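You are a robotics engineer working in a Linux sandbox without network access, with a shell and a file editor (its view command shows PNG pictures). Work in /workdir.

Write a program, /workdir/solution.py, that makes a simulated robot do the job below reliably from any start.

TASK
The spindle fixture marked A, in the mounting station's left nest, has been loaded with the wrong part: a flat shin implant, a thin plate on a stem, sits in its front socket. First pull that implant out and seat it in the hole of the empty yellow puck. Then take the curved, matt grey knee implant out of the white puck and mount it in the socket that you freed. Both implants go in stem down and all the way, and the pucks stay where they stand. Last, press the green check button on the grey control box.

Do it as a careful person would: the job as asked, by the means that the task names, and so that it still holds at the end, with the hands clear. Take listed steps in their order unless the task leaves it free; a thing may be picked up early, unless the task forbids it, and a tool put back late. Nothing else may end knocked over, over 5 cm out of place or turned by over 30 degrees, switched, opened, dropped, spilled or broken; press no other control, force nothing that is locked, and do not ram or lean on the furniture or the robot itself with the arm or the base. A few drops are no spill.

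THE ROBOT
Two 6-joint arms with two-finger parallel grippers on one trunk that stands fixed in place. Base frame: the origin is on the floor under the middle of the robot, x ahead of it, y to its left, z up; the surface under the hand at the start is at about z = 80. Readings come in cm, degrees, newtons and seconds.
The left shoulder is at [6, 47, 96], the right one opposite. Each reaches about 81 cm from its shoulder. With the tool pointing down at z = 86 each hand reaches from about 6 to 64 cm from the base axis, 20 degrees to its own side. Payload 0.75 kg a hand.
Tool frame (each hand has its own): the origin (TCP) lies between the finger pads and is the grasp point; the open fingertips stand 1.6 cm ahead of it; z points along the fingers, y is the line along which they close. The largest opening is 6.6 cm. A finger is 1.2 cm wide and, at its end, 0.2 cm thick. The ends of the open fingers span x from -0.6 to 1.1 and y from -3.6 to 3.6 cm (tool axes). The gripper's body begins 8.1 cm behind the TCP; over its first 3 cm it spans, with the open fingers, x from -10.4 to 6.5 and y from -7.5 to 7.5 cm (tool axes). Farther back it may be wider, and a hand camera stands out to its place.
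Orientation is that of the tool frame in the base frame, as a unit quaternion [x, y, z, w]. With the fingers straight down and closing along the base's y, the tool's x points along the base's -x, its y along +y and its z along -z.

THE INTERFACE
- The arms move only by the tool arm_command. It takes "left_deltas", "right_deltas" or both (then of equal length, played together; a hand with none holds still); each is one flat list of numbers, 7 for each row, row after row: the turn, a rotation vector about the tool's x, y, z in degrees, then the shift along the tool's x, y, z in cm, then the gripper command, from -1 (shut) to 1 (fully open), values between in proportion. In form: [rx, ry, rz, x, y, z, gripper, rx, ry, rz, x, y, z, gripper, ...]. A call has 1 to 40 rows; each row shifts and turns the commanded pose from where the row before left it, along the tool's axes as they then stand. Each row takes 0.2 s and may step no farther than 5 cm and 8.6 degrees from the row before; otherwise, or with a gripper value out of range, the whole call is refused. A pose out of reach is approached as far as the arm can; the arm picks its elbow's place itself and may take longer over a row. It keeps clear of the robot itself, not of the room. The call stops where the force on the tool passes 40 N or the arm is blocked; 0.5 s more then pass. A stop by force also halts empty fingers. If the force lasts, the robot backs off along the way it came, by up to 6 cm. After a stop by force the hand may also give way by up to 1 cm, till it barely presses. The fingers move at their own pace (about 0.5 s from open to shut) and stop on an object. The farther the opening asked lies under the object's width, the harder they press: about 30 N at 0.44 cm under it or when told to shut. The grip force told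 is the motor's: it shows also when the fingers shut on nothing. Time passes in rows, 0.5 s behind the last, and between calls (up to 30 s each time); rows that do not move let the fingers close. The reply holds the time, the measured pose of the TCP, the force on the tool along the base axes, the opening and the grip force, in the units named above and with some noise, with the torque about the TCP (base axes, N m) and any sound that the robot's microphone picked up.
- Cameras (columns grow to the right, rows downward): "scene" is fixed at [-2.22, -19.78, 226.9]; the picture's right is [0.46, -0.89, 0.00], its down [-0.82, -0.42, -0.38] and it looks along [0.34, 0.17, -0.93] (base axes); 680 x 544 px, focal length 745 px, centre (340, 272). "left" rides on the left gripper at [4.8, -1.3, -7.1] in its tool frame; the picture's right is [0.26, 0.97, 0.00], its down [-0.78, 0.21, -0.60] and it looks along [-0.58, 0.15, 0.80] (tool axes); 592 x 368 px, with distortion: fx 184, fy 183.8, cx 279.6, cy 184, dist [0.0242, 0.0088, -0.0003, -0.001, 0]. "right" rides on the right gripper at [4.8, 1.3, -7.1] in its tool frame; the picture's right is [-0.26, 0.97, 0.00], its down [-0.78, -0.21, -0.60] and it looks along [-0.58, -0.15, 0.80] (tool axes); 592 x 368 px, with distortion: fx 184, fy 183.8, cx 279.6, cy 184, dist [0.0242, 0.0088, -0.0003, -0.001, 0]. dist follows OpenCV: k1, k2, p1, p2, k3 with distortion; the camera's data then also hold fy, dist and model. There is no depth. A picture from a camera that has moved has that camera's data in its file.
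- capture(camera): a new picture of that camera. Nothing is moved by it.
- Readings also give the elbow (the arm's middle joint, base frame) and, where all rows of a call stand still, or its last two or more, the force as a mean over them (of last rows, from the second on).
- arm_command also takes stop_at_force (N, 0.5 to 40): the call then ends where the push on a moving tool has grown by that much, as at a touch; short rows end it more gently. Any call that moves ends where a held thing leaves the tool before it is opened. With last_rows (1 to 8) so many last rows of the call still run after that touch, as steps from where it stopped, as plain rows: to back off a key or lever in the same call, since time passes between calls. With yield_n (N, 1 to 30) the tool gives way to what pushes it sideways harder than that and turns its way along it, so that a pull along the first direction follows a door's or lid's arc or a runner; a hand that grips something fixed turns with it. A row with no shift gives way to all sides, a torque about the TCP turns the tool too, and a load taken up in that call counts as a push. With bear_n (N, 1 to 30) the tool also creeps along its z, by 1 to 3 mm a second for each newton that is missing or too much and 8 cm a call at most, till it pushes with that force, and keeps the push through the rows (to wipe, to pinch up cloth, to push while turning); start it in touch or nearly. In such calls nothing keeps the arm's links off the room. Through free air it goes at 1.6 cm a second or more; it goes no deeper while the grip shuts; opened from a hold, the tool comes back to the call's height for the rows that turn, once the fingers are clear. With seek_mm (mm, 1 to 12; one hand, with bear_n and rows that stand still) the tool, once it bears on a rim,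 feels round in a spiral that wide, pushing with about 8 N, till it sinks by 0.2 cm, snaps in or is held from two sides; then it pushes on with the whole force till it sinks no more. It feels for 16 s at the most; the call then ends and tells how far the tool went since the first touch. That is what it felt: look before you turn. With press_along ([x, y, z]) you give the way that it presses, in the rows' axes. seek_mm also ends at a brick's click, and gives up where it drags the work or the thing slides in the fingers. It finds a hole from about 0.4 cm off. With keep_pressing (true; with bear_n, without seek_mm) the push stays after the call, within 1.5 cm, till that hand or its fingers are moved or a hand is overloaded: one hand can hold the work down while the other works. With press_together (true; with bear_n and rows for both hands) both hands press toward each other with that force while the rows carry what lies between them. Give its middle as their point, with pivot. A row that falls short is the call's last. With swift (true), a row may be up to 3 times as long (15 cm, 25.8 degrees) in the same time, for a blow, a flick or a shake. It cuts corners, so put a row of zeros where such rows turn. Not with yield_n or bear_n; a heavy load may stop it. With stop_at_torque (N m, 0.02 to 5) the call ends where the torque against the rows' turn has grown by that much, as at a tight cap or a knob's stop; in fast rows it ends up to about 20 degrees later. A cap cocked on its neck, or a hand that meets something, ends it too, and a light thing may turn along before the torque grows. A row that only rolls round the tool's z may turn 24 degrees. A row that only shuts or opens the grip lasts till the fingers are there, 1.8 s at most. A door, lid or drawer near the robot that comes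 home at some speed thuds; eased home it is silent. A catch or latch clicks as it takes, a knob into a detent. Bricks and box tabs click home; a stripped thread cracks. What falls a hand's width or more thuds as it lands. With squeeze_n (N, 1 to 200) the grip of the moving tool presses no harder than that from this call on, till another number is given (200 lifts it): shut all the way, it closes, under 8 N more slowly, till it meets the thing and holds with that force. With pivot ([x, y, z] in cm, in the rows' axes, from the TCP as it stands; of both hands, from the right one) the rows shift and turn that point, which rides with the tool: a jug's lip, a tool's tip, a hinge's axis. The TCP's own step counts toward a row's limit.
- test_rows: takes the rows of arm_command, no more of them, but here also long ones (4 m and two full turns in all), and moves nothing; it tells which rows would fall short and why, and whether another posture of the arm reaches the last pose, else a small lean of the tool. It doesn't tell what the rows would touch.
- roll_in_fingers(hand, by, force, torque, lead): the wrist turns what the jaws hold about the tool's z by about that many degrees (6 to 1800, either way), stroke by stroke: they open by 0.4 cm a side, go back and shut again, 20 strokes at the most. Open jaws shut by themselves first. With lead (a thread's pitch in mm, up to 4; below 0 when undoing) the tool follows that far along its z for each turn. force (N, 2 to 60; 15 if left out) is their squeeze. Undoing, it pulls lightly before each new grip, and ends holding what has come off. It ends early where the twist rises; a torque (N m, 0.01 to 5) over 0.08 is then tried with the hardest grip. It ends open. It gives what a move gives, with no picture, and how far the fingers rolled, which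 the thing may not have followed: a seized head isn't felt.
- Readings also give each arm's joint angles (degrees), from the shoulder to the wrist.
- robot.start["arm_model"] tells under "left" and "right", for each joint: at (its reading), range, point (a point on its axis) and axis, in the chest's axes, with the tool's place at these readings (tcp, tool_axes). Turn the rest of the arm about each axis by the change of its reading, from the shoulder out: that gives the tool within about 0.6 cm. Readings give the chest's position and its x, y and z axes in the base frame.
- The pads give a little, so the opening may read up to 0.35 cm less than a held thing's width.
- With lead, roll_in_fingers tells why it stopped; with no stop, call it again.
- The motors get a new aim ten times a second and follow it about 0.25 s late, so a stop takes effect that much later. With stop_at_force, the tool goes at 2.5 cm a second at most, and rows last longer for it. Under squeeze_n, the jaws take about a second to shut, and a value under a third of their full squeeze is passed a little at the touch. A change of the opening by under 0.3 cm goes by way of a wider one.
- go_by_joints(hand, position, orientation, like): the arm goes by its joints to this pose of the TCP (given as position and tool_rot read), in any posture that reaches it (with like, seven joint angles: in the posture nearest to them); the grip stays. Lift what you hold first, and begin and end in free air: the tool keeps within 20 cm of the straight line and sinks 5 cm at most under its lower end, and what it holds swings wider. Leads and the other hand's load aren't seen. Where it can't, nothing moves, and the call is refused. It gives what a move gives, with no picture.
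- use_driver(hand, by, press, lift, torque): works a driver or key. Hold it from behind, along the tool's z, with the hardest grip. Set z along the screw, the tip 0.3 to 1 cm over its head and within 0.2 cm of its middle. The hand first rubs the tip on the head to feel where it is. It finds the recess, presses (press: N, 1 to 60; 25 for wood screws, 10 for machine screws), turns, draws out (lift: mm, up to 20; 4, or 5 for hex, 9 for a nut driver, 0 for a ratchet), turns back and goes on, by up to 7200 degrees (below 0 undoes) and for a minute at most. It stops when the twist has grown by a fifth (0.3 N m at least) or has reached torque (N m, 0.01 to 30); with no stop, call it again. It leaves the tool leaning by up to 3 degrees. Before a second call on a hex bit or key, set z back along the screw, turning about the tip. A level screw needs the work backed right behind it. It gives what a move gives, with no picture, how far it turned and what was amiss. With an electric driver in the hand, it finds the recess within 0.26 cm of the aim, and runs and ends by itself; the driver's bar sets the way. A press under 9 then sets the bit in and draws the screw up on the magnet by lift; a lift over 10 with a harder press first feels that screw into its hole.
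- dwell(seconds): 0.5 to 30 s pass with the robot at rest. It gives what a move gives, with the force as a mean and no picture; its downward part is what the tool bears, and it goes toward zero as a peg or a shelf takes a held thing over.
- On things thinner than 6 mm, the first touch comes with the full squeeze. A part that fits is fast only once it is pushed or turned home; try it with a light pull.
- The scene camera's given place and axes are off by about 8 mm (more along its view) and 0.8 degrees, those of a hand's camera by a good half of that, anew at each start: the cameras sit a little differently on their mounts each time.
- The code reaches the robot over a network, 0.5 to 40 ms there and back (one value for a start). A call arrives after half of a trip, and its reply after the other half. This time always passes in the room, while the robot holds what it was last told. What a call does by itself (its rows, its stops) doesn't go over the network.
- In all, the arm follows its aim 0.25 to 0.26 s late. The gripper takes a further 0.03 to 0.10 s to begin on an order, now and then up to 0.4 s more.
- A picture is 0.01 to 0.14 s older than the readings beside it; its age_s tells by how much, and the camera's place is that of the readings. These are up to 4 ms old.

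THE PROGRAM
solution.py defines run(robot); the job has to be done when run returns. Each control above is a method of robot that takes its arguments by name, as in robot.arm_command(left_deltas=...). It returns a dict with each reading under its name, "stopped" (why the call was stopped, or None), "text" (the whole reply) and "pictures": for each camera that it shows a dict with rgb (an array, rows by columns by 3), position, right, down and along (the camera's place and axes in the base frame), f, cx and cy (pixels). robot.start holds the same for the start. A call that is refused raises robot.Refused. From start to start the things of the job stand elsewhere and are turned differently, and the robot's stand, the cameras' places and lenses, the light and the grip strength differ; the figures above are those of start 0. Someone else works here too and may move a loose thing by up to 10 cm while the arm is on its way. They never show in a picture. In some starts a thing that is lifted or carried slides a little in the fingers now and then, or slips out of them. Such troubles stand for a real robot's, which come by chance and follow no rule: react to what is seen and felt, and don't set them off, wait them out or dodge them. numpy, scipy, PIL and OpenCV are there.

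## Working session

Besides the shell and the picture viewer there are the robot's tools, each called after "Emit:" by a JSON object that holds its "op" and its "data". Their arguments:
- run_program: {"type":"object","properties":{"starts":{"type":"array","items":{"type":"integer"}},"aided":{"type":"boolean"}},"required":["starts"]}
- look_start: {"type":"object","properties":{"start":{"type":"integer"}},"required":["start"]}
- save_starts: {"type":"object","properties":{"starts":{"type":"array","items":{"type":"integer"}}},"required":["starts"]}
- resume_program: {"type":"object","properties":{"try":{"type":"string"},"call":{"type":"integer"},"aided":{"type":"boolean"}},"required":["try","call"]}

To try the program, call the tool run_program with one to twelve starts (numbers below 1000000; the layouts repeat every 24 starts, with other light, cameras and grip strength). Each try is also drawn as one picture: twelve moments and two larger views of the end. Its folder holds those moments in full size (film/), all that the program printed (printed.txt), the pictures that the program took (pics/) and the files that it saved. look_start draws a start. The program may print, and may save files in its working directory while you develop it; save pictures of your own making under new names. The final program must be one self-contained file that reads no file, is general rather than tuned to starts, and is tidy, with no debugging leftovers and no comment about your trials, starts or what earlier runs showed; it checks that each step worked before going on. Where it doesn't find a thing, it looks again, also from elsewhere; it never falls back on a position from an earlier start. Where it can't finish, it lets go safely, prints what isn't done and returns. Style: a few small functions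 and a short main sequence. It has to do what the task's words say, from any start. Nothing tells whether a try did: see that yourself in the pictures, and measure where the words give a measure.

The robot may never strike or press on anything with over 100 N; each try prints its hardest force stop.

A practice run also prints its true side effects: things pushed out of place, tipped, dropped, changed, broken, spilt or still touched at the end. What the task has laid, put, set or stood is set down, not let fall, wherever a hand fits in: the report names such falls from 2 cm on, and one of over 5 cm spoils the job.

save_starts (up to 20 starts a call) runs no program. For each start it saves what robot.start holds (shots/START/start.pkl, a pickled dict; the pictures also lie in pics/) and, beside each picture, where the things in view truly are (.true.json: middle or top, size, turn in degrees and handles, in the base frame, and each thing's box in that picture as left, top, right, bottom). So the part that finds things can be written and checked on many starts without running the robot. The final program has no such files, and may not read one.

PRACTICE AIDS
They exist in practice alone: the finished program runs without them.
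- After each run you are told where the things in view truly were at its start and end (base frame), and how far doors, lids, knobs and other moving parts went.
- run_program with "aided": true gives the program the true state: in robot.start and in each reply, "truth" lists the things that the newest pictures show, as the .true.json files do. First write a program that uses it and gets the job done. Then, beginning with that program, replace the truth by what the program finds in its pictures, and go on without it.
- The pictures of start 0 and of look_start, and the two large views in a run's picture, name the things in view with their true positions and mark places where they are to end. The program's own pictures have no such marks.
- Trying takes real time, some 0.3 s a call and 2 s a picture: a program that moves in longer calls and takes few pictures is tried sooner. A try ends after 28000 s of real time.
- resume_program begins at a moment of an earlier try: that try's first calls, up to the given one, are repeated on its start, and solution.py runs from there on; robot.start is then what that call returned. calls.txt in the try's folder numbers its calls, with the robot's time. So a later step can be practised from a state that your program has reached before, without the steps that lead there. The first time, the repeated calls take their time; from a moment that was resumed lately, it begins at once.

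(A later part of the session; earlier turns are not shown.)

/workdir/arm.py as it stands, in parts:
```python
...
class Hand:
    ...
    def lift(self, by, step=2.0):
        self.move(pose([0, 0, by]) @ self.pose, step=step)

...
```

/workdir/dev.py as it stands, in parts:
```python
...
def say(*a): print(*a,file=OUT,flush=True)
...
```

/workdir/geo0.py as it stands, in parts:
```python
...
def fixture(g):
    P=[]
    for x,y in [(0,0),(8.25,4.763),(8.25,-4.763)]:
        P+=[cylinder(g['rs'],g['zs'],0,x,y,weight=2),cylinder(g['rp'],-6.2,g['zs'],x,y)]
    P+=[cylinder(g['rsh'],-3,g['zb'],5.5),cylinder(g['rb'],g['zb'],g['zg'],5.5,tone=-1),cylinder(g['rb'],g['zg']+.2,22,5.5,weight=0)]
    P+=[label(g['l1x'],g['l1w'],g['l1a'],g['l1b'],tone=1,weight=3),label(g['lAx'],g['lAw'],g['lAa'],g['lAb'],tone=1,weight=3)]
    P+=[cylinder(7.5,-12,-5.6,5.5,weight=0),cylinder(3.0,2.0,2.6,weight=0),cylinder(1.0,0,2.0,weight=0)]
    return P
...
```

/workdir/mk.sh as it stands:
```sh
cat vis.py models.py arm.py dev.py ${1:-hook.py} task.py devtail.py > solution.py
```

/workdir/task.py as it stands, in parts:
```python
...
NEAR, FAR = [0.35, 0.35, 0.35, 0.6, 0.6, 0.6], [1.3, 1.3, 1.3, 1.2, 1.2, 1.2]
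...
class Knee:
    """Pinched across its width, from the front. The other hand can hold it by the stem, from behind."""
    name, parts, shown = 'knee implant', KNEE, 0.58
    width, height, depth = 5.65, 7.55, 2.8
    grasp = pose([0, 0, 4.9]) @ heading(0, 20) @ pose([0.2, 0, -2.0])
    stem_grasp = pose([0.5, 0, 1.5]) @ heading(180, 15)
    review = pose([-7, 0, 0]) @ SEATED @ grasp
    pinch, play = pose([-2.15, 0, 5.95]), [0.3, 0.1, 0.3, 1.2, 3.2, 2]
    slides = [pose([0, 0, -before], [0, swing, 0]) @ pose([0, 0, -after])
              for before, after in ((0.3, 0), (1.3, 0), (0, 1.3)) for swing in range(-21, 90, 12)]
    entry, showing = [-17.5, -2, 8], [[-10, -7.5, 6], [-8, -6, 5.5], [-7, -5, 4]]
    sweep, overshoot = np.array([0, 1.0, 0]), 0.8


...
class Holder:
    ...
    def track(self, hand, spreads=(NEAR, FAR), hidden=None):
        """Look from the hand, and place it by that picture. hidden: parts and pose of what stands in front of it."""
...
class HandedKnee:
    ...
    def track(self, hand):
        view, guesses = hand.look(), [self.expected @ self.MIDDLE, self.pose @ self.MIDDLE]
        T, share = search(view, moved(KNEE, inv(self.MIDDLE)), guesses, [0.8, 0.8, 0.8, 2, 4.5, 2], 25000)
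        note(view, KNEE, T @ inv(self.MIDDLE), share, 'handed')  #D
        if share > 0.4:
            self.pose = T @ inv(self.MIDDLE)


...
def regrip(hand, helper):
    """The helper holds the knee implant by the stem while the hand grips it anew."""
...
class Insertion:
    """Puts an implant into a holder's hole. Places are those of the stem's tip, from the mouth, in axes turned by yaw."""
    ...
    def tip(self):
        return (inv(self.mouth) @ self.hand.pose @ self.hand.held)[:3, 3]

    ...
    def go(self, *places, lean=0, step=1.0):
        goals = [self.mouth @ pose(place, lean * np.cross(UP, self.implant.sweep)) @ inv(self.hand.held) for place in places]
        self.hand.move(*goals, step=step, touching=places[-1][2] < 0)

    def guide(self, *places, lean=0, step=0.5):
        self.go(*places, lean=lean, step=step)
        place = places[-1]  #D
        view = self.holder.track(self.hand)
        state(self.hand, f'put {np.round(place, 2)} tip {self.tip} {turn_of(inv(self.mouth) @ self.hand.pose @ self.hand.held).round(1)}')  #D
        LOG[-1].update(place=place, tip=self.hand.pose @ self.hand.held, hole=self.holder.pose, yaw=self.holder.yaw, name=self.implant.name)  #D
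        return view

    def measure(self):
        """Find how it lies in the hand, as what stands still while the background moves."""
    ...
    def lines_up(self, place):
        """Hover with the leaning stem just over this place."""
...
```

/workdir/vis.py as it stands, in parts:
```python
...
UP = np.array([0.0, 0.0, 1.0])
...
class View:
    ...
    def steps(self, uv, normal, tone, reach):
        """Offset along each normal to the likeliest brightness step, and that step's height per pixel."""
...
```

```bash
cd /workdir && cat vis.py models.py && cat t31.py && cat hook_peck.py && cat t33.py && cat rep.py
```

```text
from contextlib import suppress
from functools import cached_property
from itertools import product

import cv2
import numpy as np
from scipy.ndimage import map_coordinates
from scipy.spatial import ConvexHull
from scipy.spatial.transform import Rotation

UP = np.array([0.0, 0.0, 1.0])


def pose(position=(0, 0, 0), turn=(0, 0, 0)):
    """4 x 4 pose from a position and a rotation vector in degrees."""
    T = np.eye(4)
    T[:3, :3], T[:3, 3] = Rotation.from_rotvec(turn, degrees=True).as_matrix(), position
    return T


def inv(T):
    return np.linalg.inv(T)


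def apply(T, points):
    return np.asarray(points) @ T[:3, :3].T + T[:3, 3]


def turn_of(T):
    return Rotation.from_matrix(T[:3, :3]).as_rotvec(degrees=True)


def unit(v):
    return v / (np.linalg.norm(v, axis=-1, keepdims=True) + 1e-12)


class Part:
    """A convex solid. tone: +1 if it looks brighter than what is round it, -1 if darker, 0 if either.

    Edges longer than span only bridge a hollow of the real thing."""

    def __init__(self, points, tone=0, weight=1.0, span=np.inf):
        self.points, self.tone, self.weight, self.span = np.array(points, float), tone, weight, span
        hull = ConvexHull(self.points)
        self.planes = np.unique(hull.equations.round(6), axis=0)
        face, corner = np.nonzero(hull.neighbors > np.arange(len(hull.neighbors))[:, None])
        n1, n2 = hull.equations[face, :3], hull.equations[hull.neighbors[face, corner], :3]
        a, b = (self.points[hull.simplices[face, (corner + k) % 3]] for k in (1, 2))
        real = (np.sum(n1 * n2, 1) < 0.99999) & (np.linalg.norm(b - a, axis=1) < span)
        self.n1, self.n2, self.a, self.b = n1[real], n2[real], a[real], b[real]

    def outline(self, eye, spacing):
        """Rows of point, tangent, outward direction, tone and weight on its silhouette and sharp edges."""
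        front1, front2 = (np.sum((eye - self.a) * n, 1) > 0 for n in (self.n1, self.n2))
        sharp = np.sum(self.n1 * self.n2, 1) < 0.5
        shown = np.nonzero((front1 != front2) | (sharp & front1))[0]
        ends = np.cumsum(np.linalg.norm(self.b - self.a, axis=1)[shown])
        at = np.arange(spacing / 2, ends[-1], spacing)
        i = np.searchsorted(ends, at)
        e = shown[i]
        along = unit(self.b - self.a)[e]
        tone = self.tone * (front1 != front2)[e]
        return np.c_[self.b[e] - along * (ends[i] - at)[:, None], along, unit(self.n1 + self.n2)[e],
                     tone, np.full(len(e), self.weight)]

    def hides(self, points, eye):
        start = points @ self.planes[:, :3].T + self.planes[:, 3] + 0.01
        rate = self.planes[:, :3] @ eye + self.planes[:, 3] + 0.01 - start
        t = -start / np.where(rate == 0, 1e-9, rate)
        return np.where(rate < 0, t, 0).max(1) < np.where(rate >= 0, t, 1).min(1)


def outline(parts, eye, spacing):
    rows = []
    for part in (p for p in parts if p.weight):
        edge = part.outline(eye, spacing)
        for other in (p for p in parts if p is not part):
            edge = edge[~other.hides(edge[:, :3], eye)]
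        rows.append(edge)
    return np.vstack(rows)


def disc(radius, z, x=0.0, y=0.0):
    a = np.linspace(0, 2 * np.pi, 48, endpoint=False)
    return np.c_[x + radius * np.cos(a), y + radius * np.sin(a), np.full(48, z)]


def cylinder(radius, z0, z1, x=0.0, y=0.0, **look):
    return Part(np.vstack([disc(radius, z0, x, y), disc(radius, z1, x, y)]), **look)


def label(x, half_width, z0, z1, y=0.0, **look):
    return Part([[x + dx, y + dy, z] for dx in (0, 0.004) for dy in (-half_width, half_width) for z in (z0, z1)], **look)


class View:
    """A picture with its camera. With further frames, edges count by how many of the frames show them."""

    def __init__(self, picture):
        self.data = picture
        self.frames = [picture['rgb'].astype(np.float32)]
        self.camera = np.eye(4)
        self.camera[:3] = np.transpose([picture[k] for k in ('right', 'down', 'along', 'position')])
        self.free = np.zeros(picture['rgb'].shape[:2], np.uint8)
        self.free[4:-4, 4:-4] = 1

    def project(self, points):
        c = (np.asarray(points) - self.camera[:3, 3]) @ self.camera[:3, :3]
        x, y = (np.clip(c[..., k] / np.maximum(c[..., 2], 0.1), -4, 4) for k in (0, 1))
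        k1, k2, p1, p2, _ = self.data.get('dist', [0] * 5)
        r2 = x * x + y * y
        gain = 1 + k1 * r2 + k2 * r2 * r2
        x, y = x * gain + 2 * p1 * x * y + p2 * (r2 + 2 * x * x), y * gain + p1 * (r2 + 2 * y * y) + 2 * p2 * x * y
        return np.stack([self.data['cx'] + self.data['f'] * x, self.data['cy'] + self.data.get('fy', self.data['f']) * y], -1)

    def rays(self, uv):
        d = self.data
        K = np.array([[d['f'], 0, d['cx']], [0, d.get('fy', d['f']), d['cy']], [0, 0, 1]])
        xy = cv2.undistortPoints(np.reshape(uv, (-1, 1, 2)).astype(float), K, np.array(d.get('dist', [0] * 5), float))[:, 0]
        return np.c_[xy, np.ones(len(xy))] @ self.camera[:3, :3].T

    def levelling_turn(self, doubt):
        """The turn of the camera, of about doubt degrees, that puts the station's straight edges along the base axes."""
        ends = cv2.createLineSegmentDetector().detect(cv2.cvtColor(self.data['rgb'], cv2.COLOR_RGB2GRAY))[0].reshape(-1, 2, 2)
        length = np.linalg.norm(ends[:, 0] - ends[:, 1], axis=1)
        keep = (length > 12) & self.is_free(ends.mean(1))
        planes = unit(np.cross(self.rays(ends[keep, 0]), self.rays(ends[keep, 1])))
        rng, best = np.random.default_rng(0), np.zeros(3)
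        for spread, scale in ((doubt + 1, 1.5), (1.5, 0.8), (0.5, 0.5), (0.15, 0.5)):
            turns = best + rng.normal(size=(1500, 3)) * spread
            miss = np.degrees(np.abs(planes @ Rotation.from_rotvec(turns, degrees=True).as_matrix().transpose(0, 2, 1)).min(2))
            score = np.exp(-0.5 * (miss / scale) ** 2) @ np.minimum(length[keep], 80) - 60 * np.sum((turns / doubt) ** 2, 1)
            best = turns[score.argmax()]
        return best

    def cover(self, parts, T, margin=3):
        """Leave out what these parts hide."""
        for part in parts:
            hull = cv2.convexHull(self.project(apply(T, part.points)).round().astype(np.int32))
            cv2.fillConvexPoly(self.free, hull, 0)
            cv2.polylines(self.free, [hull], True, 0, 2 * margin + 1)
        return self

    @property
    def rgb(self):
        return self.frames[-1]

    def copy(self, frames=None):
        twin = View(self.data)
        twin.camera, twin.free, twin.frames = self.camera, self.free.copy(), frames or self.frames
        return twin

    def edges(self, parts, T, pixels):
        """Samples of the parts' visible edges about that many pixels apart, their places and normals in the picture."""
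        eye = apply(inv(T), self.camera[:3, 3])
        middle = np.mean([p.points.mean(0) for p in parts], 0)
        edge = outline(parts, eye, pixels * np.linalg.norm(eye - middle) / self.data['f'])
        uv = self.project(apply(T, edge[:, :3]))
        along, out = (self.project(apply(T, edge[:, :3] + 0.01 * edge[:, k:k + 3])) - uv for k in (3, 6))
        normal = unit(along[:, ::-1] * [1, -1])
        return edge, uv, normal * np.where(np.sum(normal * out, 1) < 0, -1, 1)[:, None]

    def is_free(self, uv):
        return map_coordinates(self.free, [uv[..., 1], uv[..., 0]], order=0) > 0

    @cached_property
    def edge_layers(self):
        """Its thin edges at three blurs, by the direction in which it brightens (16 layers), then regardless of sign (8)."""
        layers = np.zeros((16, *self.free.shape), np.float32)
        for rgb in self.frames:
            smooth = cv2.GaussianBlur(rgb, None, 0.7)
            gx, gy = cv2.Sobel(smooth, cv2.CV_32F, 1, 0) / 8, cv2.Sobel(smooth, cv2.CV_32F, 0, 1) / 8
            channel = np.argmax(gx ** 2 + gy ** 2, 2)[..., None]
            gx, gy = (np.take_along_axis(g, channel, 2)[..., 0] for g in (gx, gy))
            thin = cv2.Canny((gx * 50).astype(np.int16), (gy * 50).astype(np.int16), 70, 130, L2gradient=True) * self.free > 0
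            strength, angle = np.minimum(np.hypot(gx, gy)[thin] / 6, 1), np.arctan2(gy, gx)[thin]
            layers[:, thin] += strength * np.exp(14 * (np.cos(angle - np.arange(16)[:, None] * np.pi / 8) - 1)) / len(self.frames)
        layers = np.concatenate([layers, layers[:8] + layers[8:]])
        return {blur: np.array([cv2.GaussianBlur(m, None, blur) for m in layers]) for blur in (3.0, 1.8, 1.0)}

    def steps(self, uv, normal, tone, reach):
        """Offset along each normal to the likeliest brightness step, and that step's height per pixel."""
        s = np.arange(-reach - 1, reach + 1.01, 0.5)
        lines = [((uv + side * normal[:, ::-1] * [1, -1])[:, None] + s[:, None] * normal[:, None]).astype(np.float32)
                 for side in (-1.5, -0.75, 0, 0.75, 1.5)]
        across = np.array([np.mean([cv2.remap(rgb, at, None, cv2.INTER_LINEAR) for at in lines], 0) for rgb in self.frames])
        slope = (across[:, :, :-3] - across[:, :, 3:]) / 1.5
        height = np.mean(np.sqrt(np.sqrt(np.mean(slope ** 2, 3)) * (slope.sum(3) * tone[:, None] >= 0)), 0) ** 2
        s, low, mid, high = (s[2:-2][:-1] + 0.25), height[:, :-2], height[:, 1:-1], height[:, 2:]
        merit = np.minimum(mid, 12) * (1 + mid / 200) * (mid >= low) * (mid >= high) * np.exp(-0.5 * (s / (0.6 * reach)) ** 2)
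        pick = np.arange(len(uv)), merit.argmax(1)
        shift = 0.25 * (high - low)[pick] / np.maximum((2 * mid - low - high)[pick], 1e-6)
        return s[pick[1]] + np.clip(shift, -0.25, 0.25), mid[pick] * (merit[pick] > 0)


def matches(view, parts, T, reach):
    edge, uv, normal = view.edges(parts, T, 2.0)
    free = view.is_free(uv)
    edge, uv, normal = edge[free], uv[free], normal[free]
    if len(edge) == 0:
        return edge, uv, normal, np.zeros(0), np.zeros(0)
    offset, height = view.steps(uv, normal, edge[:, 9], reach)
    return edge, uv, normal, offset, np.clip((height - 1) / 4, 0, 1)


def refine(view, parts, T, spread, reaches=(6, 4, 3, 2, 2)):
    """Fit the pose to the picture's edges; spread is how far off T may be (cm and degrees, own axes).

    Returns the pose and the share of the expected edges that the picture shows."""
    x, share = np.zeros(6), 0.0
    for reach in reaches:
        now = T @ pose(x[:3], x[3:])
        edge, uv, normal, offset, trust = matches(view, parts, now, reach)
        if len(edge) < 25:
            return T, 0.0
        J = np.transpose([np.sum((view.project(apply(now @ pose(d[:3], d[3:]), edge[:, :3])) - uv) * normal, 1) / 0.01
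                          for d in np.eye(6) * 0.01])
        dx, prior = np.zeros(6), np.diag(4 / np.square(spread))
        for scale in (reach, reach / 2, reach / 4, reach / 4):
            w = trust * edge[:, 10] / (1 + ((offset - J @ dx) / scale) ** 2) ** 2
            dx = np.linalg.solve(J.T @ (w[:, None] * J) + prior, J.T @ (w * offset) - prior @ x)
        x += dx
        share = np.average(trust * np.exp(-0.5 * ((offset - J @ dx) / 0.7) ** 2), weights=edge[:, 10])
    return T @ pose(x[:3], x[3:]), share


def likely_poses(view, parts, T, spread, count):
    """Of count poses up to twice spread away from T, the few whose edges suit the picture best, with their scores."""
    rng = np.random.default_rng(0)
    edge, _, normal = view.edges(parts, T, 2.0)
    pick = rng.choice(len(edge), 200, p=edge[:, 10] / edge[:, 10].sum())
    edge, normal = edge[pick], normal[pick]
    bins = np.round(np.arctan2(normal[:, 1], normal[:, 0]) / (np.pi / 8)).astype(int) % 16
    layer = np.where(edge[:, 9] == 0, 16 + bins % 8, np.where(edge[:, 9] < 0, bins, (bins + 8) % 16))
    tries = rng.uniform(-2, 2, (count, 6)) * spread
    for blur, layers in view.edge_layers.items():
        turned = edge[:, :3] @ Rotation.from_rotvec(tries[:, 3:], degrees=True).as_matrix().transpose(0, 2, 1)
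        uv = view.project(apply(T, turned + tries[:, None, :3])).round().astype(int)
        u, v = np.clip(uv[..., 0], 0, layers.shape[2] - 1), np.clip(uv[..., 1], 0, layers.shape[1] - 1)
        score = np.sum(layers[layer, v, u] * view.free[v, u], 1) / np.maximum(view.free[v, u].sum(1), 140)
        best = np.argsort(-score)[:40]
        found, places = tries[best], uv[best]
        tries = np.repeat(found, 25, 0) + rng.normal(size=(1000, 6)) * spread * 0.05 * blur * (np.arange(1000) % 25 > 0)[:, None]
    distinct = [0]
    for i in range(40):
        if len(distinct) < 4 and np.abs(places[i] - places[distinct]).max((1, 2)).min() > 3:
            distinct.append(i)
    return [(score[best[i]], T @ pose(found[i, :3], found[i, 3:])) for i in distinct]


def search(view, parts, guesses, spread, count=1500):
    """The best fit of the parts round any of the guessed poses."""
    poses = sorted((p for T in guesses for p in likely_poses(view, parts, T, np.array(spread), count)), key=lambda p: -p[0])
    return max((refine(view, parts, T, spread) for _, T in poses[:6]), key=lambda fit: fit[1])


def coloured_spot(view, tint, places, radius):
    """In a grid of places, the middle of the disc that stands out most by this tint."""
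    uv = view.project(places).astype(np.float32)
    rgb = cv2.remap(view.rgb, uv, None, cv2.INTER_LINEAR)
    share = np.min(rgb @ np.transpose(tint), 2) / (rgb.mean(2) + 60) * view.is_free(uv)
    cells = radius / np.linalg.norm(places[0, 0] - places[0, 1])
    merit = cv2.GaussianBlur(share, None, 0.6 * cells) - cv2.GaussianBlur(share, None, 2 * cells)
    return pose(places[np.unravel_index(merit.argmax(), merit.shape)])


def finger(gap, side, sections, **look):
    """One finger from its cross-sections: (z, x from, x to, y from, y to), y counted from the jaw's face."""
    return Part([[x, side * (gap / 2 + y), z] for z, x0, x1, y0, y1 in sections for x in (x0, x1) for y in (y0, y1)], **look)


def fingertips(gap):
    tip, cut = (1.6, -0.12, 0.87, 0, 0.145), (-1.79, 1.81, 0.38, 2.29)
    return [part for side in (1, -1) for part in (finger(gap, side, [tip, (-3, -1.74, 1.76, 0.43, 2.24)], tone=-1),
                                                  finger(gap, side, [(-2.95, *cut), (-3.05, *cut)], weight=0))]


def whole_fingers(gap):
    return [finger(gap, side, sections) for side in (1, -1) for sections in (
        [(1.6, -0.12, 0.87, 0, 0.145), (-5.5, -2.6, 2.25, 0.6, 3.4)], [(-3.8, -2, 2, 0.4, 2.7), (-5, -2.4, 2.9, 0.5, 3.3), (-6.8, -2.4, 2.9, 0.5, 3.6)])]


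def arch(rows):
    """Points of the knee implant from their angle over its front (degrees), y and radius."""
    angle, y, radius = np.transpose(rows)
    return np.c_[-0.02 - radius * np.cos(np.radians(angle)), y, 4.9 + radius * np.sin(np.radians(angle))]


def knee_body():
    profile = (-0.6, 2.54), (0.6, 2.67), (1.2, 2.82), (1.8, 2.86), (2.35, 2.86), (2.7, 2.81), (2.92, 2.66), (2.98, 2.46)
    half = arch([(a, y, r) for a in range(0, 181, 10) for y, r in profile if y > 1 or a < 130]
                + [(-15, 0.8 * y, r - 0.2) for y, r in profile]
                + [(a, 1.9 + y, 2.51) for a, w in ((188, 0.88), (193, 0.68), (196, 0.35)) for y in (-w, w)])
    front = arch([(-31.3, 1.36, 2.7), (-29.1, 1.82, 2.7), (-25, 2.18, 2.69), (-20, 2.49, 2.65), (-10, 2.82, 2.58),
                  (0, 2.97, 2.54), (8, 2.8, 2.46), (-20, 1.8, 2.8), (-10, 2.3, 2.8), (-15, 2, 2.2)])
    return [Part(half, span=1.9), Part(half * [1, -1, 1], span=1.9), Part(np.vstack([front, front * [1, -1, 1]]))]


def plate():
    rim = disc(1, 0)[:, :2]
    rim = np.sign(rim) * np.abs(rim) ** 0.88 * [2.33, 3.44]
    return Part(np.vstack([np.c_[rim, np.full(48, z)] for z in (4.7, 5.23)]))


def stem(length):
    """A stem, and the line where its dark chamfer begins."""
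    return [Part(np.vstack([disc(0.48, 0), disc(0.6, 0.2), disc(0.6, length)]), weight=2),
            Part(np.vstack([disc(0.6, 0.2), disc(0.3, 0.5)]), tone=1, weight=2)]


def moved(parts, T, **look):
    return [Part(apply(T, p.points), **{'tone': p.tone, 'weight': p.weight, 'span': p.span, **look}) for p in parts]


# Holders have their origin in the middle of the hole's mouth, implants at the stem's tip; z is up, x leads away.
DEPTH = 2.6
SEATED = pose([0, 0, -DEPTH])
PUCK = [cylinder(4.6, -4.37, -2.7), Part(np.vstack([disc(4.58, -2.7), disc(4.45, -2.56)])),
        Part(np.vstack([disc(1.585, -2.56), disc(1.585, -0.07), disc(1.52, 0)]), weight=2)]
FIXTURE = [part for x, y in ((0, 0), (8.25, 4.76), (8.25, -4.76))
           for part in (cylinder(1.23, -2.53, -0.02, x, y, weight=2), cylinder(1.235, -7, -2.53, x, y))] + [
    cylinder(1.38, -3.39, 11.95, 5.52), cylinder(7.5, -12, -5.6, 5.52, weight=0), cylinder(4.8, 24, 27, 5.52, weight=0),
    Part(np.vstack([disc(1.6, 11.95, 5.52), disc(4, 12.67, 5.52), disc(4, 22.93, 5.52)]), tone=-1),
    label(-1.32, 0.45, -4.52, -3.31, tone=1, weight=4), label(1.19, 0.82, 19.14, 21.18, tone=1, weight=3)]
PANEL = [cylinder(1.31, -1.07, 0, weight=2), cylinder(1.31, -1.07, 0, 0, 5.5, weight=2), cylinder(2.05, 1.53, 2.72, 1, 17.8),
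         cylinder(1.05, -1.07, 1.53, 1, 17.8, tone=-1), cylinder(2.94, -1.08, -1.07, 1, 17.8)]
MOUTH = [cylinder(1.0, -4, 0)]
KNEE = knee_body() + stem(5.5)
SHIN = [plate(), *stem(3.6),
        Part(np.vstack([disc(0.6, 3.3), disc(0.95, 4.7), [[0.6, 1.7, 4.7], [0.6, -1.7, 4.7]]]), weight=0)]
import sys
from rep import *
np.set_printoptions(suppress=True,linewidth=220,precision=2)
w=sys.argv[1]
for r in sys.argv[2:]:
  for d in sorted(glob.glob(f'runs/{r}_start*')):
    try: v=errs(d).get(w)
    except Exception: continue
    if v is None: continue
    for i in range(1,len(v)-1):
        if abs(v[i,3]+0.6)<0.01:
            def true(r):
                t=r[9:12].copy(); 
                if w=='knee': t[1]-=3.9*np.sin(np.radians(r[8])); t[0]+=0.05
                else: t[0]-=2.6*np.sin(np.radians(r[8]))
                return t
            print(d[5:].ljust(12),'OK  ' if v[i+1,14]<-0.45 else 'FAIL','hover',v[i-1,12:15],'swept est',v[i,12:15],'true',true(v[i]),'tilt',v[i,7],'then',v[i+1,12:15])
def hook(job, steps):
    def pecks(ins):
        imp=ins.implant
        for n in range(14):
            if n%5==0:
                ins.measure()
                if ins.swung: regrip(ins.hand,job.left); ins.measure()
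                if imp is Knee: ins.go([-3,0,2.4]); ins.holder.track(ins.hand,[FAR])
            start=-0.35*imp.sweep
            if not ins.lines_up(start): continue
            if n%2:
                ins.go(start-0.5*UP,lean=12,step=0.5); ins.guide((0.55 if imp is Knee else 0.35)*imp.sweep-0.6*UP,lean=12,step=0.2)
            else: ins.guide(start-0.45*UP,imp.overshoot*imp.sweep-0.6*UP,lean=12,step=0.2)
            a=ins.tip; ins.guide(-0.9*UP)
            say('PECK',imp.name,'old' if n%2 else 'new',a,ins.tip,ins.tip[2]<-0.45)
            ins.hand.lift(max(2.3-ins.tip[2],0.5),0.6)
    def knee():
        job.fixture.yaw=10; ins=Insertion(job.right,Knee,job.fixture); ins.go([-17.5,-2,8],step=2); pecks(ins)
    return steps[:3]+[('x',knee,job.right,job.fixture)]
import pickle, solution as S
from solution import *
class R: start=pickle.load(open('shots/0/start.pkl','rb'))
h=Hand(R,'right')
def worst(q):
    T,J=h.forward(q); J=J.copy(); J[:3]/=np.radians(1)*100
    A=np.linalg.inv(J.T)[:3]; tau=np.array([.5,2.0,1.0,.1,.1,.1])
    return max(np.linalg.norm(A@(tau*s)) for s in product((1,-1),repeat=6))
for sock in ((74.5,-24),(69.5,-24),(69.5,-19),(69.5,-14)):
  print(sock)
  for yaw in (10,15,20):
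    for sign in (1,-1):
        row=[]
        for swing in (-7,0,13):
            held=inv(Knee.grasp)@Knee.pinch@pose(turn=[0,swing,0])@inv(Knee.pinch)
            out=[]
            for z,lean in ((1.5,12*sign),(2.3,0),(-2.6,0)):
                g=pose([*sock,105.6],[0,0,yaw])@pose([0,0,z],[-lean,0,0])@inv(held)
                q,ok=h.inverse(g,np.array([28,38,50,-35,35,30.]))
                out.append(f"{q[2]:.0f}/{q[4]:.0f}/{worst(q):.0f}{'' if ok else '!'}")
            row.append(' '.join(out))
        print('  yaw',yaw,'sign',sign,' | '.join(row))
import sys,re,glob
from dbg import *
def errs(d):
    L=pickle.load(open(d+'/log.pkl','rb')); out={}; FX=[t for l in L if l['truth'] for t in l['truth'] if t['name']=='fixture A socket 1'][:1]
    for i,l in enumerate(L):
        if 'tip' not in l or not l['truth']: continue
        th={t['name']:t for t in FX+l['truth']}; shin=l['name'][0]=='s'
        t=th.get('flat shin implant' if shin else 'matt knee implant'); h=th.get('yellow puck socket' if shin else 'fixture A socket 1')
        if not t or not h: continue
        R=pose(turn=[0,0,l['yaw']])[:3,:3]; m=[-0.15,0,2.6] if shin else [0,0,3.9]
        est=apply(l['tip'],m)-l['hole'][:3,3]; tr=np.array(t['centre'])-np.array(h['top'])-[0,0,2.6]
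        out.setdefault(l['name'][:4],[]).append(np.r_[i,l['place'],(est-tr)@R,t['tilt'],np.degrees(np.arccos(min(1,l['tip'][2,2]))),tr@R-m,(l['tip'][:3,3]-l['hole'][:3,3])@R])
    return {k:np.array(v) for k,v in out.items()}
if __name__=='__main__':
  for d in sorted(glob.glob(f'runs/{sys.argv[1]}_start*'),key=lambda p:int(p.split('start')[1])):
    try: txt=open(d+'/dev.txt').read()
    except Exception as e: print(d,e); continue
    pecks=[len(re.findall(r'^put \[[^\]]*-0\.9 *\].*gap '+g,txt,re.M)) for g in ('0','[56]')]
    print(d[5:],'pecks',pecks,'t',open(d+'/calls.txt').read().split('\n')[-2].split()[1],[l[:100] for l in txt.split('\n') if re.search('!!|UNF|LOST|REGRIP|INDUCED|SLID',l) and 'click' not in l])
    if len(sys.argv)>2:
        for l in txt.split('\n'):
            if re.match('SEEN|MEAS',l): print('     ',re.sub(' +',' ',l).replace(' implant',''))
    for k,v in errs(d).items():
        v=v[np.abs(v[:,3]-0.6)<0.01]
        if len(v): print('     ',k,len(v),'bias',v[:,4:7].mean(0),'sd',v[:,4:7].std(0),'tilt',v[:,7].max())
```

```bash
cd /workdir && cp task.py task_v40.py && sed -i 's/sweep, overshoot = np.array(\[0, 1.0, 0\]), 0.8/sweep, overshoot = np.array([0, -1.0, 0]), 0.8/' task.py && cat > hook_peck.py <<'E'
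def hook(job, steps):
    def pecks(ins):
        imp=ins.implant
        for n in range(8):
            if n%4==0:
                ins.measure()
                if ins.swung: regrip(ins.hand,job.left); ins.measure()
                if imp is Knee: ins.go([-3,0,2.4]); ins.holder.track(ins.hand,[FAR])
            start=-0.35*imp.sweep
            if not ins.lines_up(start): continue
            ins.guide(start-0.45*UP,imp.overshoot*imp.sweep-0.6*UP,lean=12,step=0.2)
            a=ins.tip; ins.guide(-0.9*UP)
            say('PECK',imp.name,a,ins.tip,ins.tip[2]<-0.45)
            ins.hand.lift(max(2.3-ins.tip[2],0.5),0.6)
    def knee():
        job.fixture.yaw=10; ins=Insertion(job.right,Knee,job.fixture); ins.go([-17.5,-2,8],step=2); pecks(ins)
    return steps[:3]+[('x',knee,job.right,job.fixture)]
E
sed -i "s/t\[1\]-=3.9\*np.sin/t[1]+=3.9*np.sin/" t31.py; sh mk.sh hook_peck.py; grep -n "Stop\|!!" runs/040_start38/dev.txt | head -30; cat dev.py | head -80
```

```text
83:   !! 125 arm_command ['stopped in row 5 (right hand): the force on the tool passed its limit at 40 N (the readings are from after the stop); the commanded pose is now the measured one']
84:   !! 126 arm_command ['stopped in row 3 (right hand): the force on the tool passed its limit at 40 N (the readings are from after the stop); the commanded pose is now the measured one']
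85:   !! 127 arm_command ['stopped in row 3 (right hand): the force on the tool passed its limit at 40 N (the readings are from after the stop); the commanded pose is now the measured one']
87:   !! 129 arm_command ['stopped in row 4 (right hand): the force on the tool passed its limit at 40 N (the readings are from after the stop); the commanded pose is now the measured one']
88:   !! 130 arm_command ['stopped in row 4 (right hand): the force on the tool passed its limit at 40 N (the readings are from after the stop); the commanded pose is now the measured one']
95:   !! 148 arm_command ['stopped in row 6 (right hand): the force on the tool passed its limit at 40 N (the readings are from after the stop); the commanded pose is now the measured one']
96:   !! 149 arm_command ['stopped in row 6 (right hand): the force on the tool passed its limit at 40 N (the readings are from after the stop); the commanded pose is now the measured one']
97:   !! 150 arm_command ['stopped in row 6 (right hand): the force on the tool passed its limit at 40 N (the readings are from after the stop); the commanded pose is now the measured one']
99:   !! 152 arm_command ['stopped in row 5 (right hand): the force on the tool passed its limit at 40 N (the readings are from after the stop); the commanded pose is now the measured one']
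100:   !! 153 arm_command ['stopped in row 5 (right hand): the force on the tool passed its limit at 40 N (the readings are from after the stop); the commanded pose is now the measured one']
127:   !! 193 arm_command ['heard: click']

import pickle, sys
np.set_printoptions(suppress=True, linewidth=220, precision=2)
LOG=[]; CTRL=[]; OUT=open('dev.txt','w')
def say(*a): print(*a,file=OUT,flush=True)
class Spy:
    def __init__(s,robot): s.r=robot; s.start=robot.start; s.Refused=robot.Refused; s.n=0; s.last=robot.start
    def __getattr__(s,name):
        f=getattr(s.r,name)
        def g(**kw):
            r=f(**kw); s.n+=1
            if name=='capture': LOG.append(dict(n=s.n,cam=kw['camera'],pic=r['pictures'][kw['camera']],last={k:v for k,v in s.last.items() if k not in('pictures','text','truth')},truth=r.get('truth')))
            elif name=='test_rows':
                if 'short' in r['text']: say('   test_rows',r['text'][:300])
            else:
                s.last=r
                extra=[l for l in r['text'].split('\n') if not l.startswith(('t:','left_','right_','chest','right joints','left joints','truth','stops so far'))]
                if extra or r['stopped']: say('   !!',s.n,name,extra)
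            return r
        return g
def dump(): pickle.dump(LOG,open('log.pkl','wb')); pickle.dump(CTRL,open('ctrl.pkl','wb'))
def state(h,tag='',goal=None):
    r=h.reply
    say(tag,'#',h.robot.n,'t',r['t'],h.pose[:3,3].round(1),'' if goal is None else difference(goal,h.pose),'F',np.round(r[h.side+'_force']).astype(int),'gap',h.gap,'q',h.q.round().astype(int))

_look=Hand.look
def _spylook(self):
    v=_look(self); LOG[-1].update(camera=v.camera.copy(),hand=self.pose.copy(),gap=self.gap,fits=[]); return v
Hand.look=_spylook
def note(view,parts,T,share,name=''):
    say('  fit',len(LOG)-1,name,T[:3,3],turn_of(T).round(1),round(share,2))
    LOG[-1].setdefault('fits',[]).append(([(p.points,p.tone,p.weight,p.span) for p in parts],T.copy(),share,np.packbits(view.free)))
def redo(view,hand,change):
    l=LOG[-1]; l.update(camera=view.camera.copy(),hand=hand.pose.copy()); l['fits']=[(f[0],change@f[1],f[2],f[3]) for f in l['fits']]
```

Emit:
{"op": "run_program", "data": {"starts": [38,46,35,42,36,45], "aided": true}}

```text
start 38: the program ran to its end; ended at 264 s after 164 calls; force stops 0; side effects: casting is still touched; picture: runs/041_start38/film.png
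truly, at the start (base frame, cm): flat shin implant middle [74.4, -24.0, 105.6], turned -90.0 degrees; yellow puck socket top [41.9, -40.0, 82.0], turned -118.0 degrees; matt knee implant middle [49.0, -16.0, 85.9], turned -90.0 degrees; check button middle [66.7, 30.0, 86.8], slid to -0.0 (shut 0.0, open 0.5); carrier puck middle [41.9, -40.0, 82.3], turned -118.0 degrees
truly, at the end (base frame, cm): flat shin implant middle [41.8, -40.1, 84.6], turned -120.0 degrees; matt knee implant middle [74.2, -23.8, 112.1], turned -78.0 degrees; check button middle [66.7, 30.0, 86.8], slid to -0.0 (shut 0.0, open 0.5); spindle fixture middle [80.0, -24.0, 119.0], turned -90.0 degrees; left turning nest middle [80.0, -24.0, 95.9], turned to 0.2 degrees (shut 0.0, open 360.0); catch tray middle [65.5, -25.0, 80.7], turned -90.0 degrees; right turning nest middle [80.0, -56.0, 95.9], turned to 0.0 degrees (shut 0.0, open 360.0); spindle fixture middle [91.5, 6.0, 101.0], turned -70.0 degrees; hold-down plate middle [80.2, -24.0, 152.3], slid to -0.0 (shut 0.0, open 8.0); carrier puck middle [49.0, -16.0, 82.3], turned -90.0 degrees
truly, parts that move: check button slides from 0 (shut) to 5 (open) mm: -0 at the start, -0 to -0 on the way, -0 at the end; left turning nest turns from 0 (shut) to 360 (open) degrees: -0 at the start, -0 to 0.2 on the way, 0.2 at the end; right turning nest turns from 0 (shut) to 360 (open) degrees: 0 at the start, 0 to 0 on the way, 0 at the end; middle table drawer slides from 0 (shut) to 380 (open) mm: 0 at the start, 0 to 0 on the way, 0 at the end; hold-down plate slides from 0 (shut) to 80 (open) mm: -0 at the start, -0 to -0 on the way, -0 at the end; main switch turns from 0 (shut) to 90 (open) degrees: 90 at the start, 90 to 90 on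 the way, 90 at the end; left table drawer slides from 0 (shut) to 380 (open) mm: 0 at the start, 0 to 0 on the way, 0 at the end

start 46: the program ran to its end; ended at 261 s after 164 calls; force stops 0; side effects: casting is still touched; picture: runs/041_start46/film.png
truly, at the start (base frame, cm): flat shin implant middle [74.4, -24.0, 105.6], turned -90.0 degrees; yellow puck socket top [47.0, -40.5, 82.0], turned -165.0 degrees; matt knee implant middle [49.0, -16.0, 85.9], turned -90.0 degrees; fixture A socket 1 top [74.5, -24.0, 103.0], turned -90.0 degrees; check button middle [66.7, 30.0, 86.8], slid to -0.0 (shut 0.0, open 0.5); carrier puck middle [47.0, -40.5, 82.3], turned -165.0 degrees
truly, at the end (base frame, cm): flat shin implant middle [47.0, -40.6, 84.6], turned -119.0 degrees; matt knee implant middle [74.5, -24.0, 111.7], turned -81.0 degrees; check button middle [66.7, 30.0, 86.8], slid to -0.0 (shut 0.0, open 0.5); spindle fixture middle [80.0, -24.0, 119.0], turned -90.0 degrees; left turning nest middle [80.0, -24.0, 95.9], turned to 0.2 degrees (shut 0.0, open 360.0); catch tray middle [65.5, -25.0, 80.7], turned -90.0 degrees; right turning nest middle [80.0, -56.0, 95.9], turned to 0.0 degrees (shut 0.0, open 360.0); spindle fixture middle [91.5, 6.0, 101.0], turned -70.0 degrees; hold-down plate middle [80.2, -24.0, 152.3], slid to -0.0 (shut 0.0, open 8.0); carrier puck middle [49.0, -16.0, 82.3], turned -90.0 degrees; carrier puck middle [47.1, -40.8, 82.3], turned -165.0 degrees
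truly, parts that move: check button slides from 0 (shut) to 5 (open) mm: -0 at the start, -0 to -0 on the way, -0 at the end; left turning nest turns from 0 (shut) to 360 (open) degrees: -0 at the start, -0 to 0.2 on the way, 0.2 at the end; right turning nest turns from 0 (shut) to 360 (open) degrees: 0 at the start, 0 to 0 on the way, 0 at the end; middle table drawer slides from 0 (shut) to 380 (open) mm: 0 at the start, 0 to 0 on the way, 0 at the end; hold-down plate slides from 0 (shut) to 80 (open) mm: -0 at the start, -0 to -0 on the way, -0 at the end; main switch turns from 0 (shut) to 90 (open) degrees: 90 at the start, 90 to 90 on the way, 90 at the end; left table drawer slides from 0 (shut) to 380 (open) mm: 0 at the start, 0 to 0 on the way, 0 at the end

start 35: the program ran to its end; ended at 251 s after 160 calls; force stops 0; side effects: casting is still touched; picture: runs/041_start35/film.png
truly, at the start (base frame, cm): flat shin implant middle [69.4, -14.0, 105.6], turned -90.0 degrees; yellow puck socket top [41.5, -29.9, 82.0], turned 54.0 degrees; matt knee implant middle [44.0, -6.0, 85.9], turned -90.0 degrees; check button middle [61.7, 40.0, 86.8], slid to -0.0 (shut 0.0, open 0.5); carrier puck middle [41.5, -29.9, 82.3], turned 54.0 degrees; turn button middle [61.7, 45.5, 86.8], slid to -0.0 (shut 0.0, open 0.5); nest selector switch middle [62.0, 51.5, 87.1], turned to -40.0 degrees (shut -40.0, open 40.0); emergency stop button middle [62.7, 57.8, 88.7], slid to 0.0 (shut 0.0, open 0.9)
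truly, at the end (base frame, cm): flat shin implant middle [41.8, -29.8, 84.6], turned -112.0 degrees; matt knee implant middle [69.3, -14.1, 112.5], turned -80.0 degrees; check button middle [61.7, 40.0, 86.8], slid to -0.0 (shut 0.0, open 0.5); spindle fixture middle [75.0, -14.0, 119.0], turned -90.0 degrees; left turning nest middle [75.0, -14.0, 95.9], turned to 0.2 degrees (shut 0.0, open 360.0); catch tray middle [60.5, -15.0, 80.7], turned -90.0 degrees; right turning nest middle [75.0, -46.0, 95.9], turned to 0.0 degrees (shut 0.0, open 360.0); spindle fixture middle [86.5, 16.0, 101.0], turned -70.0 degrees; hold-down plate middle [75.2, -14.0, 152.3], slid to -0.0 (shut 0.0, open 8.0); carrier puck middle [44.0, -6.0, 82.3], turned -90.0 degrees; turn button middle [61.7, 45.5, 86.8], slid to -0.0 (shut 0.0, open 0.5); nest selector switch middle [62.0, 51.5, 87.1], turned to -40.0 degrees (shut -40.0, open 40.0); emergency stop button middle [62.7, 57.8, 88.7], slid to 0.0 (shut 0.0, open 0.9); carrier puck middle [41.9, -29.9, 82.3], turned 54.0 degrees
truly, parts that move: check button slides from 0 (shut) to 5 (open) mm: -0 at the start, -0 to -0 on the way, -0 at the end; turn button slides from 0 (shut) to 5 (open) mm: -0 at the start, -0 to -0 on the way, -0 at the end; nest selector switch turns from -40 (shut) to 40 (open) degrees: -40 at the start, -40 to -40 on the way, -40 at the end; emergency stop button slides from 0 (shut) to 9 (open) mm: 0 at the start, 0 to 0 on the way, 0 at the end; left turning nest turns from 0 (shut) to 360 (open) degrees: -0 at the start, -0 to 0.2 on the way, 0.2 at the end; right turning nest turns from 0 (shut) to 360 (open) degrees: 0 at the start, 0 to 0 on the way, 0 at the end; middle table drawer slides from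 0 (shut) to 380 (open) mm: 0 at the start, 0 to 0 on the way, 0 at the end; hold-down plate slides from 0 (shut) to 80 (open) mm: -0 at the start, -0 to -0 on the way, -0 at the end

start 42: the program ran to its end; ended at 265 s after 165 calls; force stops 0; side effects: casting is still touched; picture: runs/041_start42/film.png
truly, at the start (base frame, cm): flat shin implant middle [69.4, -14.0, 105.6], turned -90.0 degrees; yellow puck socket top [37.0, -26.7, 82.0], turned 56.0 degrees; matt knee implant middle [44.0, -6.0, 85.9], turned -90.0 degrees; fixture A socket 1 top [69.5, -14.0, 103.0], turned -90.0 degrees; check button middle [61.7, 40.0, 86.8], slid to -0.0 (shut 0.0, open 0.5); carrier puck middle [37.0, -26.7, 82.3], turned 56.0 degrees; turn button middle [61.7, 45.5, 86.8], slid to -0.0 (shut 0.0, open 0.5); nest selector switch middle [62.0, 51.5, 87.1], turned to -40.0 degrees (shut -40.0, open 40.0); emergency stop button middle [62.7, 57.8, 88.7], slid to 0.0 (shut 0.0, open 0.9)
truly, at the end (base frame, cm): flat shin implant middle [36.6, -26.5, 84.6], turned -111.0 degrees; matt knee implant middle [69.4, -14.1, 110.9], turned -81.0 degrees; fixture A socket 1 top [69.5, -14.0, 103.0], turned -90.0 degrees; check button middle [61.7, 40.0, 86.8], slid to -0.0 (shut 0.0, open 0.5); spindle fixture middle [75.0, -14.0, 119.0], turned -90.0 degrees; left turning nest middle [75.0, -14.0, 95.9], turned to 0.2 degrees (shut 0.0, open 360.0); catch tray middle [60.5, -15.0, 80.7], turned -90.0 degrees; right turning nest middle [75.0, -46.0, 95.9], turned to 0.0 degrees (shut 0.0, open 360.0); spindle fixture middle [86.5, 16.0, 101.0], turned -70.0 degrees; hold-down plate middle [75.2, -14.0, 152.3], slid to -0.0 (shut 0.0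, open 8.0); carrier puck middle [44.0, -6.0, 82.3], turned -90.0 degrees; turn button middle [61.7, 45.5, 86.8], slid to -0.0 (shut 0.0, open 0.5); nest selector switch middle [62.0, 51.5, 87.1], turned to -40.0 degrees (shut -40.0, open 40.0); emergency stop button middle [62.7, 57.8, 88.7], slid to 0.0 (shut 0.0, open 0.9)
truly, parts that move: check button slides from 0 (shut) to 5 (open) mm: -0 at the start, -0 to -0 on the way, -0 at the end; turn button slides from 0 (shut) to 5 (open) mm: -0 at the start, -0 to -0 on the way, -0 at the end; nest selector switch turns from -40 (shut) to 40 (open) degrees: -40 at the start, -40 to -40 on the way, -40 at the end; emergency stop button slides from 0 (shut) to 9 (open) mm: 0 at the start, 0 to 0 on the way, 0 at the end; left turning nest turns from 0 (shut) to 360 (open) degrees: -0 at the start, -0 to 0.2 on the way, 0.2 at the end; right turning nest turns from 0 (shut) to 360 (open) degrees: 0 at the start, 0 to 0 on the way, 0 at the end; hold-down plate slides from 0 (shut) to 80 (open) mm: -0 at the start, -0 to -0 on the way, -0 at the end; middle table drawer slides from 0 (shut) to 380 (open) mm: 0 at the start, 0 to 0 on the way, 0 at the end

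start 36: the program ran to its end; ended at 267 s after 166 calls; force stops 0; side effects: casting is still touched; picture: runs/041_start36/film.png
truly, at the start (base frame, cm): flat shin implant middle [69.4, -24.0, 105.6], turned -90.0 degrees; yellow puck socket top [42.0, -43.6, 82.0], turned 172.0 degrees; matt knee implant middle [44.0, -16.0, 85.9], turned -90.0 degrees; fixture A socket 1 top [69.5, -24.0, 103.0], turned -90.0 degrees; check button middle [61.7, 30.0, 86.8], slid to -0.0 (shut 0.0, open 0.5); carrier puck middle [42.0, -43.6, 82.3], turned 172.0 degrees; emergency stop button middle [62.7, 47.8, 88.7], slid to 0.0 (shut 0.0, open 0.9); nest selector switch middle [62.0, 41.5, 87.1], turned to -40.0 degrees (shut -40.0, open 40.0); turn button middle [61.7, 35.5, 86.8], slid to -0.0 (shut 0.0, open 0.5)
truly, at the end (base frame, cm): flat shin implant middle [42.0, -43.6, 84.6], turned -118.0 degrees; matt knee implant middle [69.4, -23.9, 111.6], turned -79.0 degrees; check button middle [61.7, 30.0, 86.8], slid to -0.0 (shut 0.0, open 0.5); spindle fixture middle [75.0, -24.0, 119.0], turned -90.0 degrees; left turning nest middle [75.0, -24.0, 95.9], turned to 0.2 degrees (shut 0.0, open 360.0); catch tray middle [60.5, -25.0, 80.7], turned -90.0 degrees; right turning nest middle [75.0, -56.0, 95.9], turned to 0.0 degrees (shut 0.0, open 360.0); spindle fixture middle [86.5, 6.0, 101.0], turned -70.0 degrees; hold-down plate middle [75.2, -24.0, 152.3], slid to -0.0 (shut 0.0, open 8.0); carrier puck middle [44.0, -16.0, 82.3], turned -90.0 degrees; emergency stop button middle [62.7, 47.8, 88.7], slid to 0.0 (shut 0.0, open 0.9); nest selector switch middle [62.0, 41.5, 87.1], turned to -40.0 degrees (shut -40.0, open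 40.0); turn button middle [61.7, 35.5, 86.8], slid to -0.0 (shut 0.0, open 0.5)
truly, parts that move: check button slides from 0 (shut) to 5 (open) mm: -0 at the start, -0 to -0 on the way, -0 at the end; emergency stop button slides from 0 (shut) to 9 (open) mm: 0 at the start, 0 to 0 on the way, 0 at the end; nest selector switch turns from -40 (shut) to 40 (open) degrees: -40 at the start, -40 to -40 on the way, -40 at the end; turn button slides from 0 (shut) to 5 (open) mm: -0 at the start, -0 to -0 on the way, -0 at the end; left turning nest turns from 0 (shut) to 360 (open) degrees: -0 at the start, -0 to 0.2 on the way, 0.2 at the end; right turning nest turns from 0 (shut) to 360 (open) degrees: 0 at the start, 0 to 0 on the way, 0 at the end; middle table drawer slides from 0 (shut) to 380 (open) mm: 0 at the start, 0 to 0 on the way, 0 at the end; hold-down plate slides from 0 (shut) to 80 (open) mm: -0 at the start, -0 to -0 on the way, -0 at the end

start 45: the program ran to its end; ended at 256 s after 158 calls; force stops 0; side effects: casting is still touched; picture: runs/041_start45/film.png
truly, at the start (base frame, cm): flat shin implant middle [69.4, -24.0, 105.6], turned -90.0 degrees; yellow puck socket top [42.9, -28.9, 82.0], turned -139.0 degrees; matt knee implant middle [44.0, -16.0, 85.9], turned -90.0 degrees; check button middle [61.7, 30.0, 86.8], slid to -0.0 (shut 0.0, open 0.5); carrier puck middle [42.9, -28.9, 82.3], turned -139.0 degrees; emergency stop button middle [62.7, 47.8, 88.7], slid to 0.0 (shut 0.0, open 0.9); nest selector switch middle [62.0, 41.5, 87.1], turned to -40.0 degrees (shut -40.0, open 40.0); turn button middle [61.7, 35.5, 86.8], slid to -0.0 (shut 0.0, open 0.5)
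truly, at the end (base frame, cm): flat shin implant middle [42.7, -28.8, 84.6], turned -106.0 degrees; matt knee implant middle [69.0, -24.1, 111.5], turned -77.0 degrees; check button middle [61.7, 30.0, 86.8], slid to -0.0 (shut 0.0, open 0.5); spindle fixture middle [75.0, -24.0, 119.0], turned -90.0 degrees; left turning nest middle [75.0, -24.0, 95.9], turned to 0.2 degrees (shut 0.0, open 360.0); catch tray middle [60.5, -25.0, 80.7], turned -90.0 degrees; right turning nest middle [75.0, -56.0, 95.9], turned to 0.0 degrees (shut 0.0, open 360.0); spindle fixture middle [86.5, 6.0, 101.0], turned -70.0 degrees; carrier puck middle [44.0, -16.0, 82.3], turned -90.0 degrees; carrier puck middle [42.8, -28.9, 82.3], turned -140.0 degrees; hold-down plate middle [75.2, -24.0, 152.3], slid to -0.0 (shut 0.0, open 8.0); emergency stop button middle [62.7, 47.8, 88.7], slid to 0.0 (shut 0.0, open 0.9); nest selector switch middle [62.0, 41.5, 87.1], turned to -40.0 degrees (shut -40.0, open 40.0); turn button middle [61.7, 35.5, 86.8], slid to -0.0 (shut 0.0, open 0.5)
truly, parts that move: check button slides from 0 (shut) to 5 (open) mm: -0 at the start, -0 to -0 on the way, -0 at the end; emergency stop button slides from 0 (shut) to 9 (open) mm: 0 at the start, 0 to 0 on the way, 0 at the end; nest selector switch turns from -40 (shut) to 40 (open) degrees: -40 at the start, -40 to -40 on the way, -40 at the end; turn button slides from 0 (shut) to 5 (open) mm: -0 at the start, -0 to -0 on the way, -0 at the end; left turning nest turns from 0 (shut) to 360 (open) degrees: -0 at the start, -0 to 0.2 on the way, 0.2 at the end; right turning nest turns from 0 (shut) to 360 (open) degrees: 0 at the start, 0 to 0 on the way, 0 at the end; middle table drawer slides from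 0 (shut) to 380 (open) mm: 0 at the start, 0 to 0 on the way, 0 at the end; hold-down plate slides from 0 (shut) to 80 (open) mm: -0 at the start, -0 to -0 on the way, -0 at the end
```

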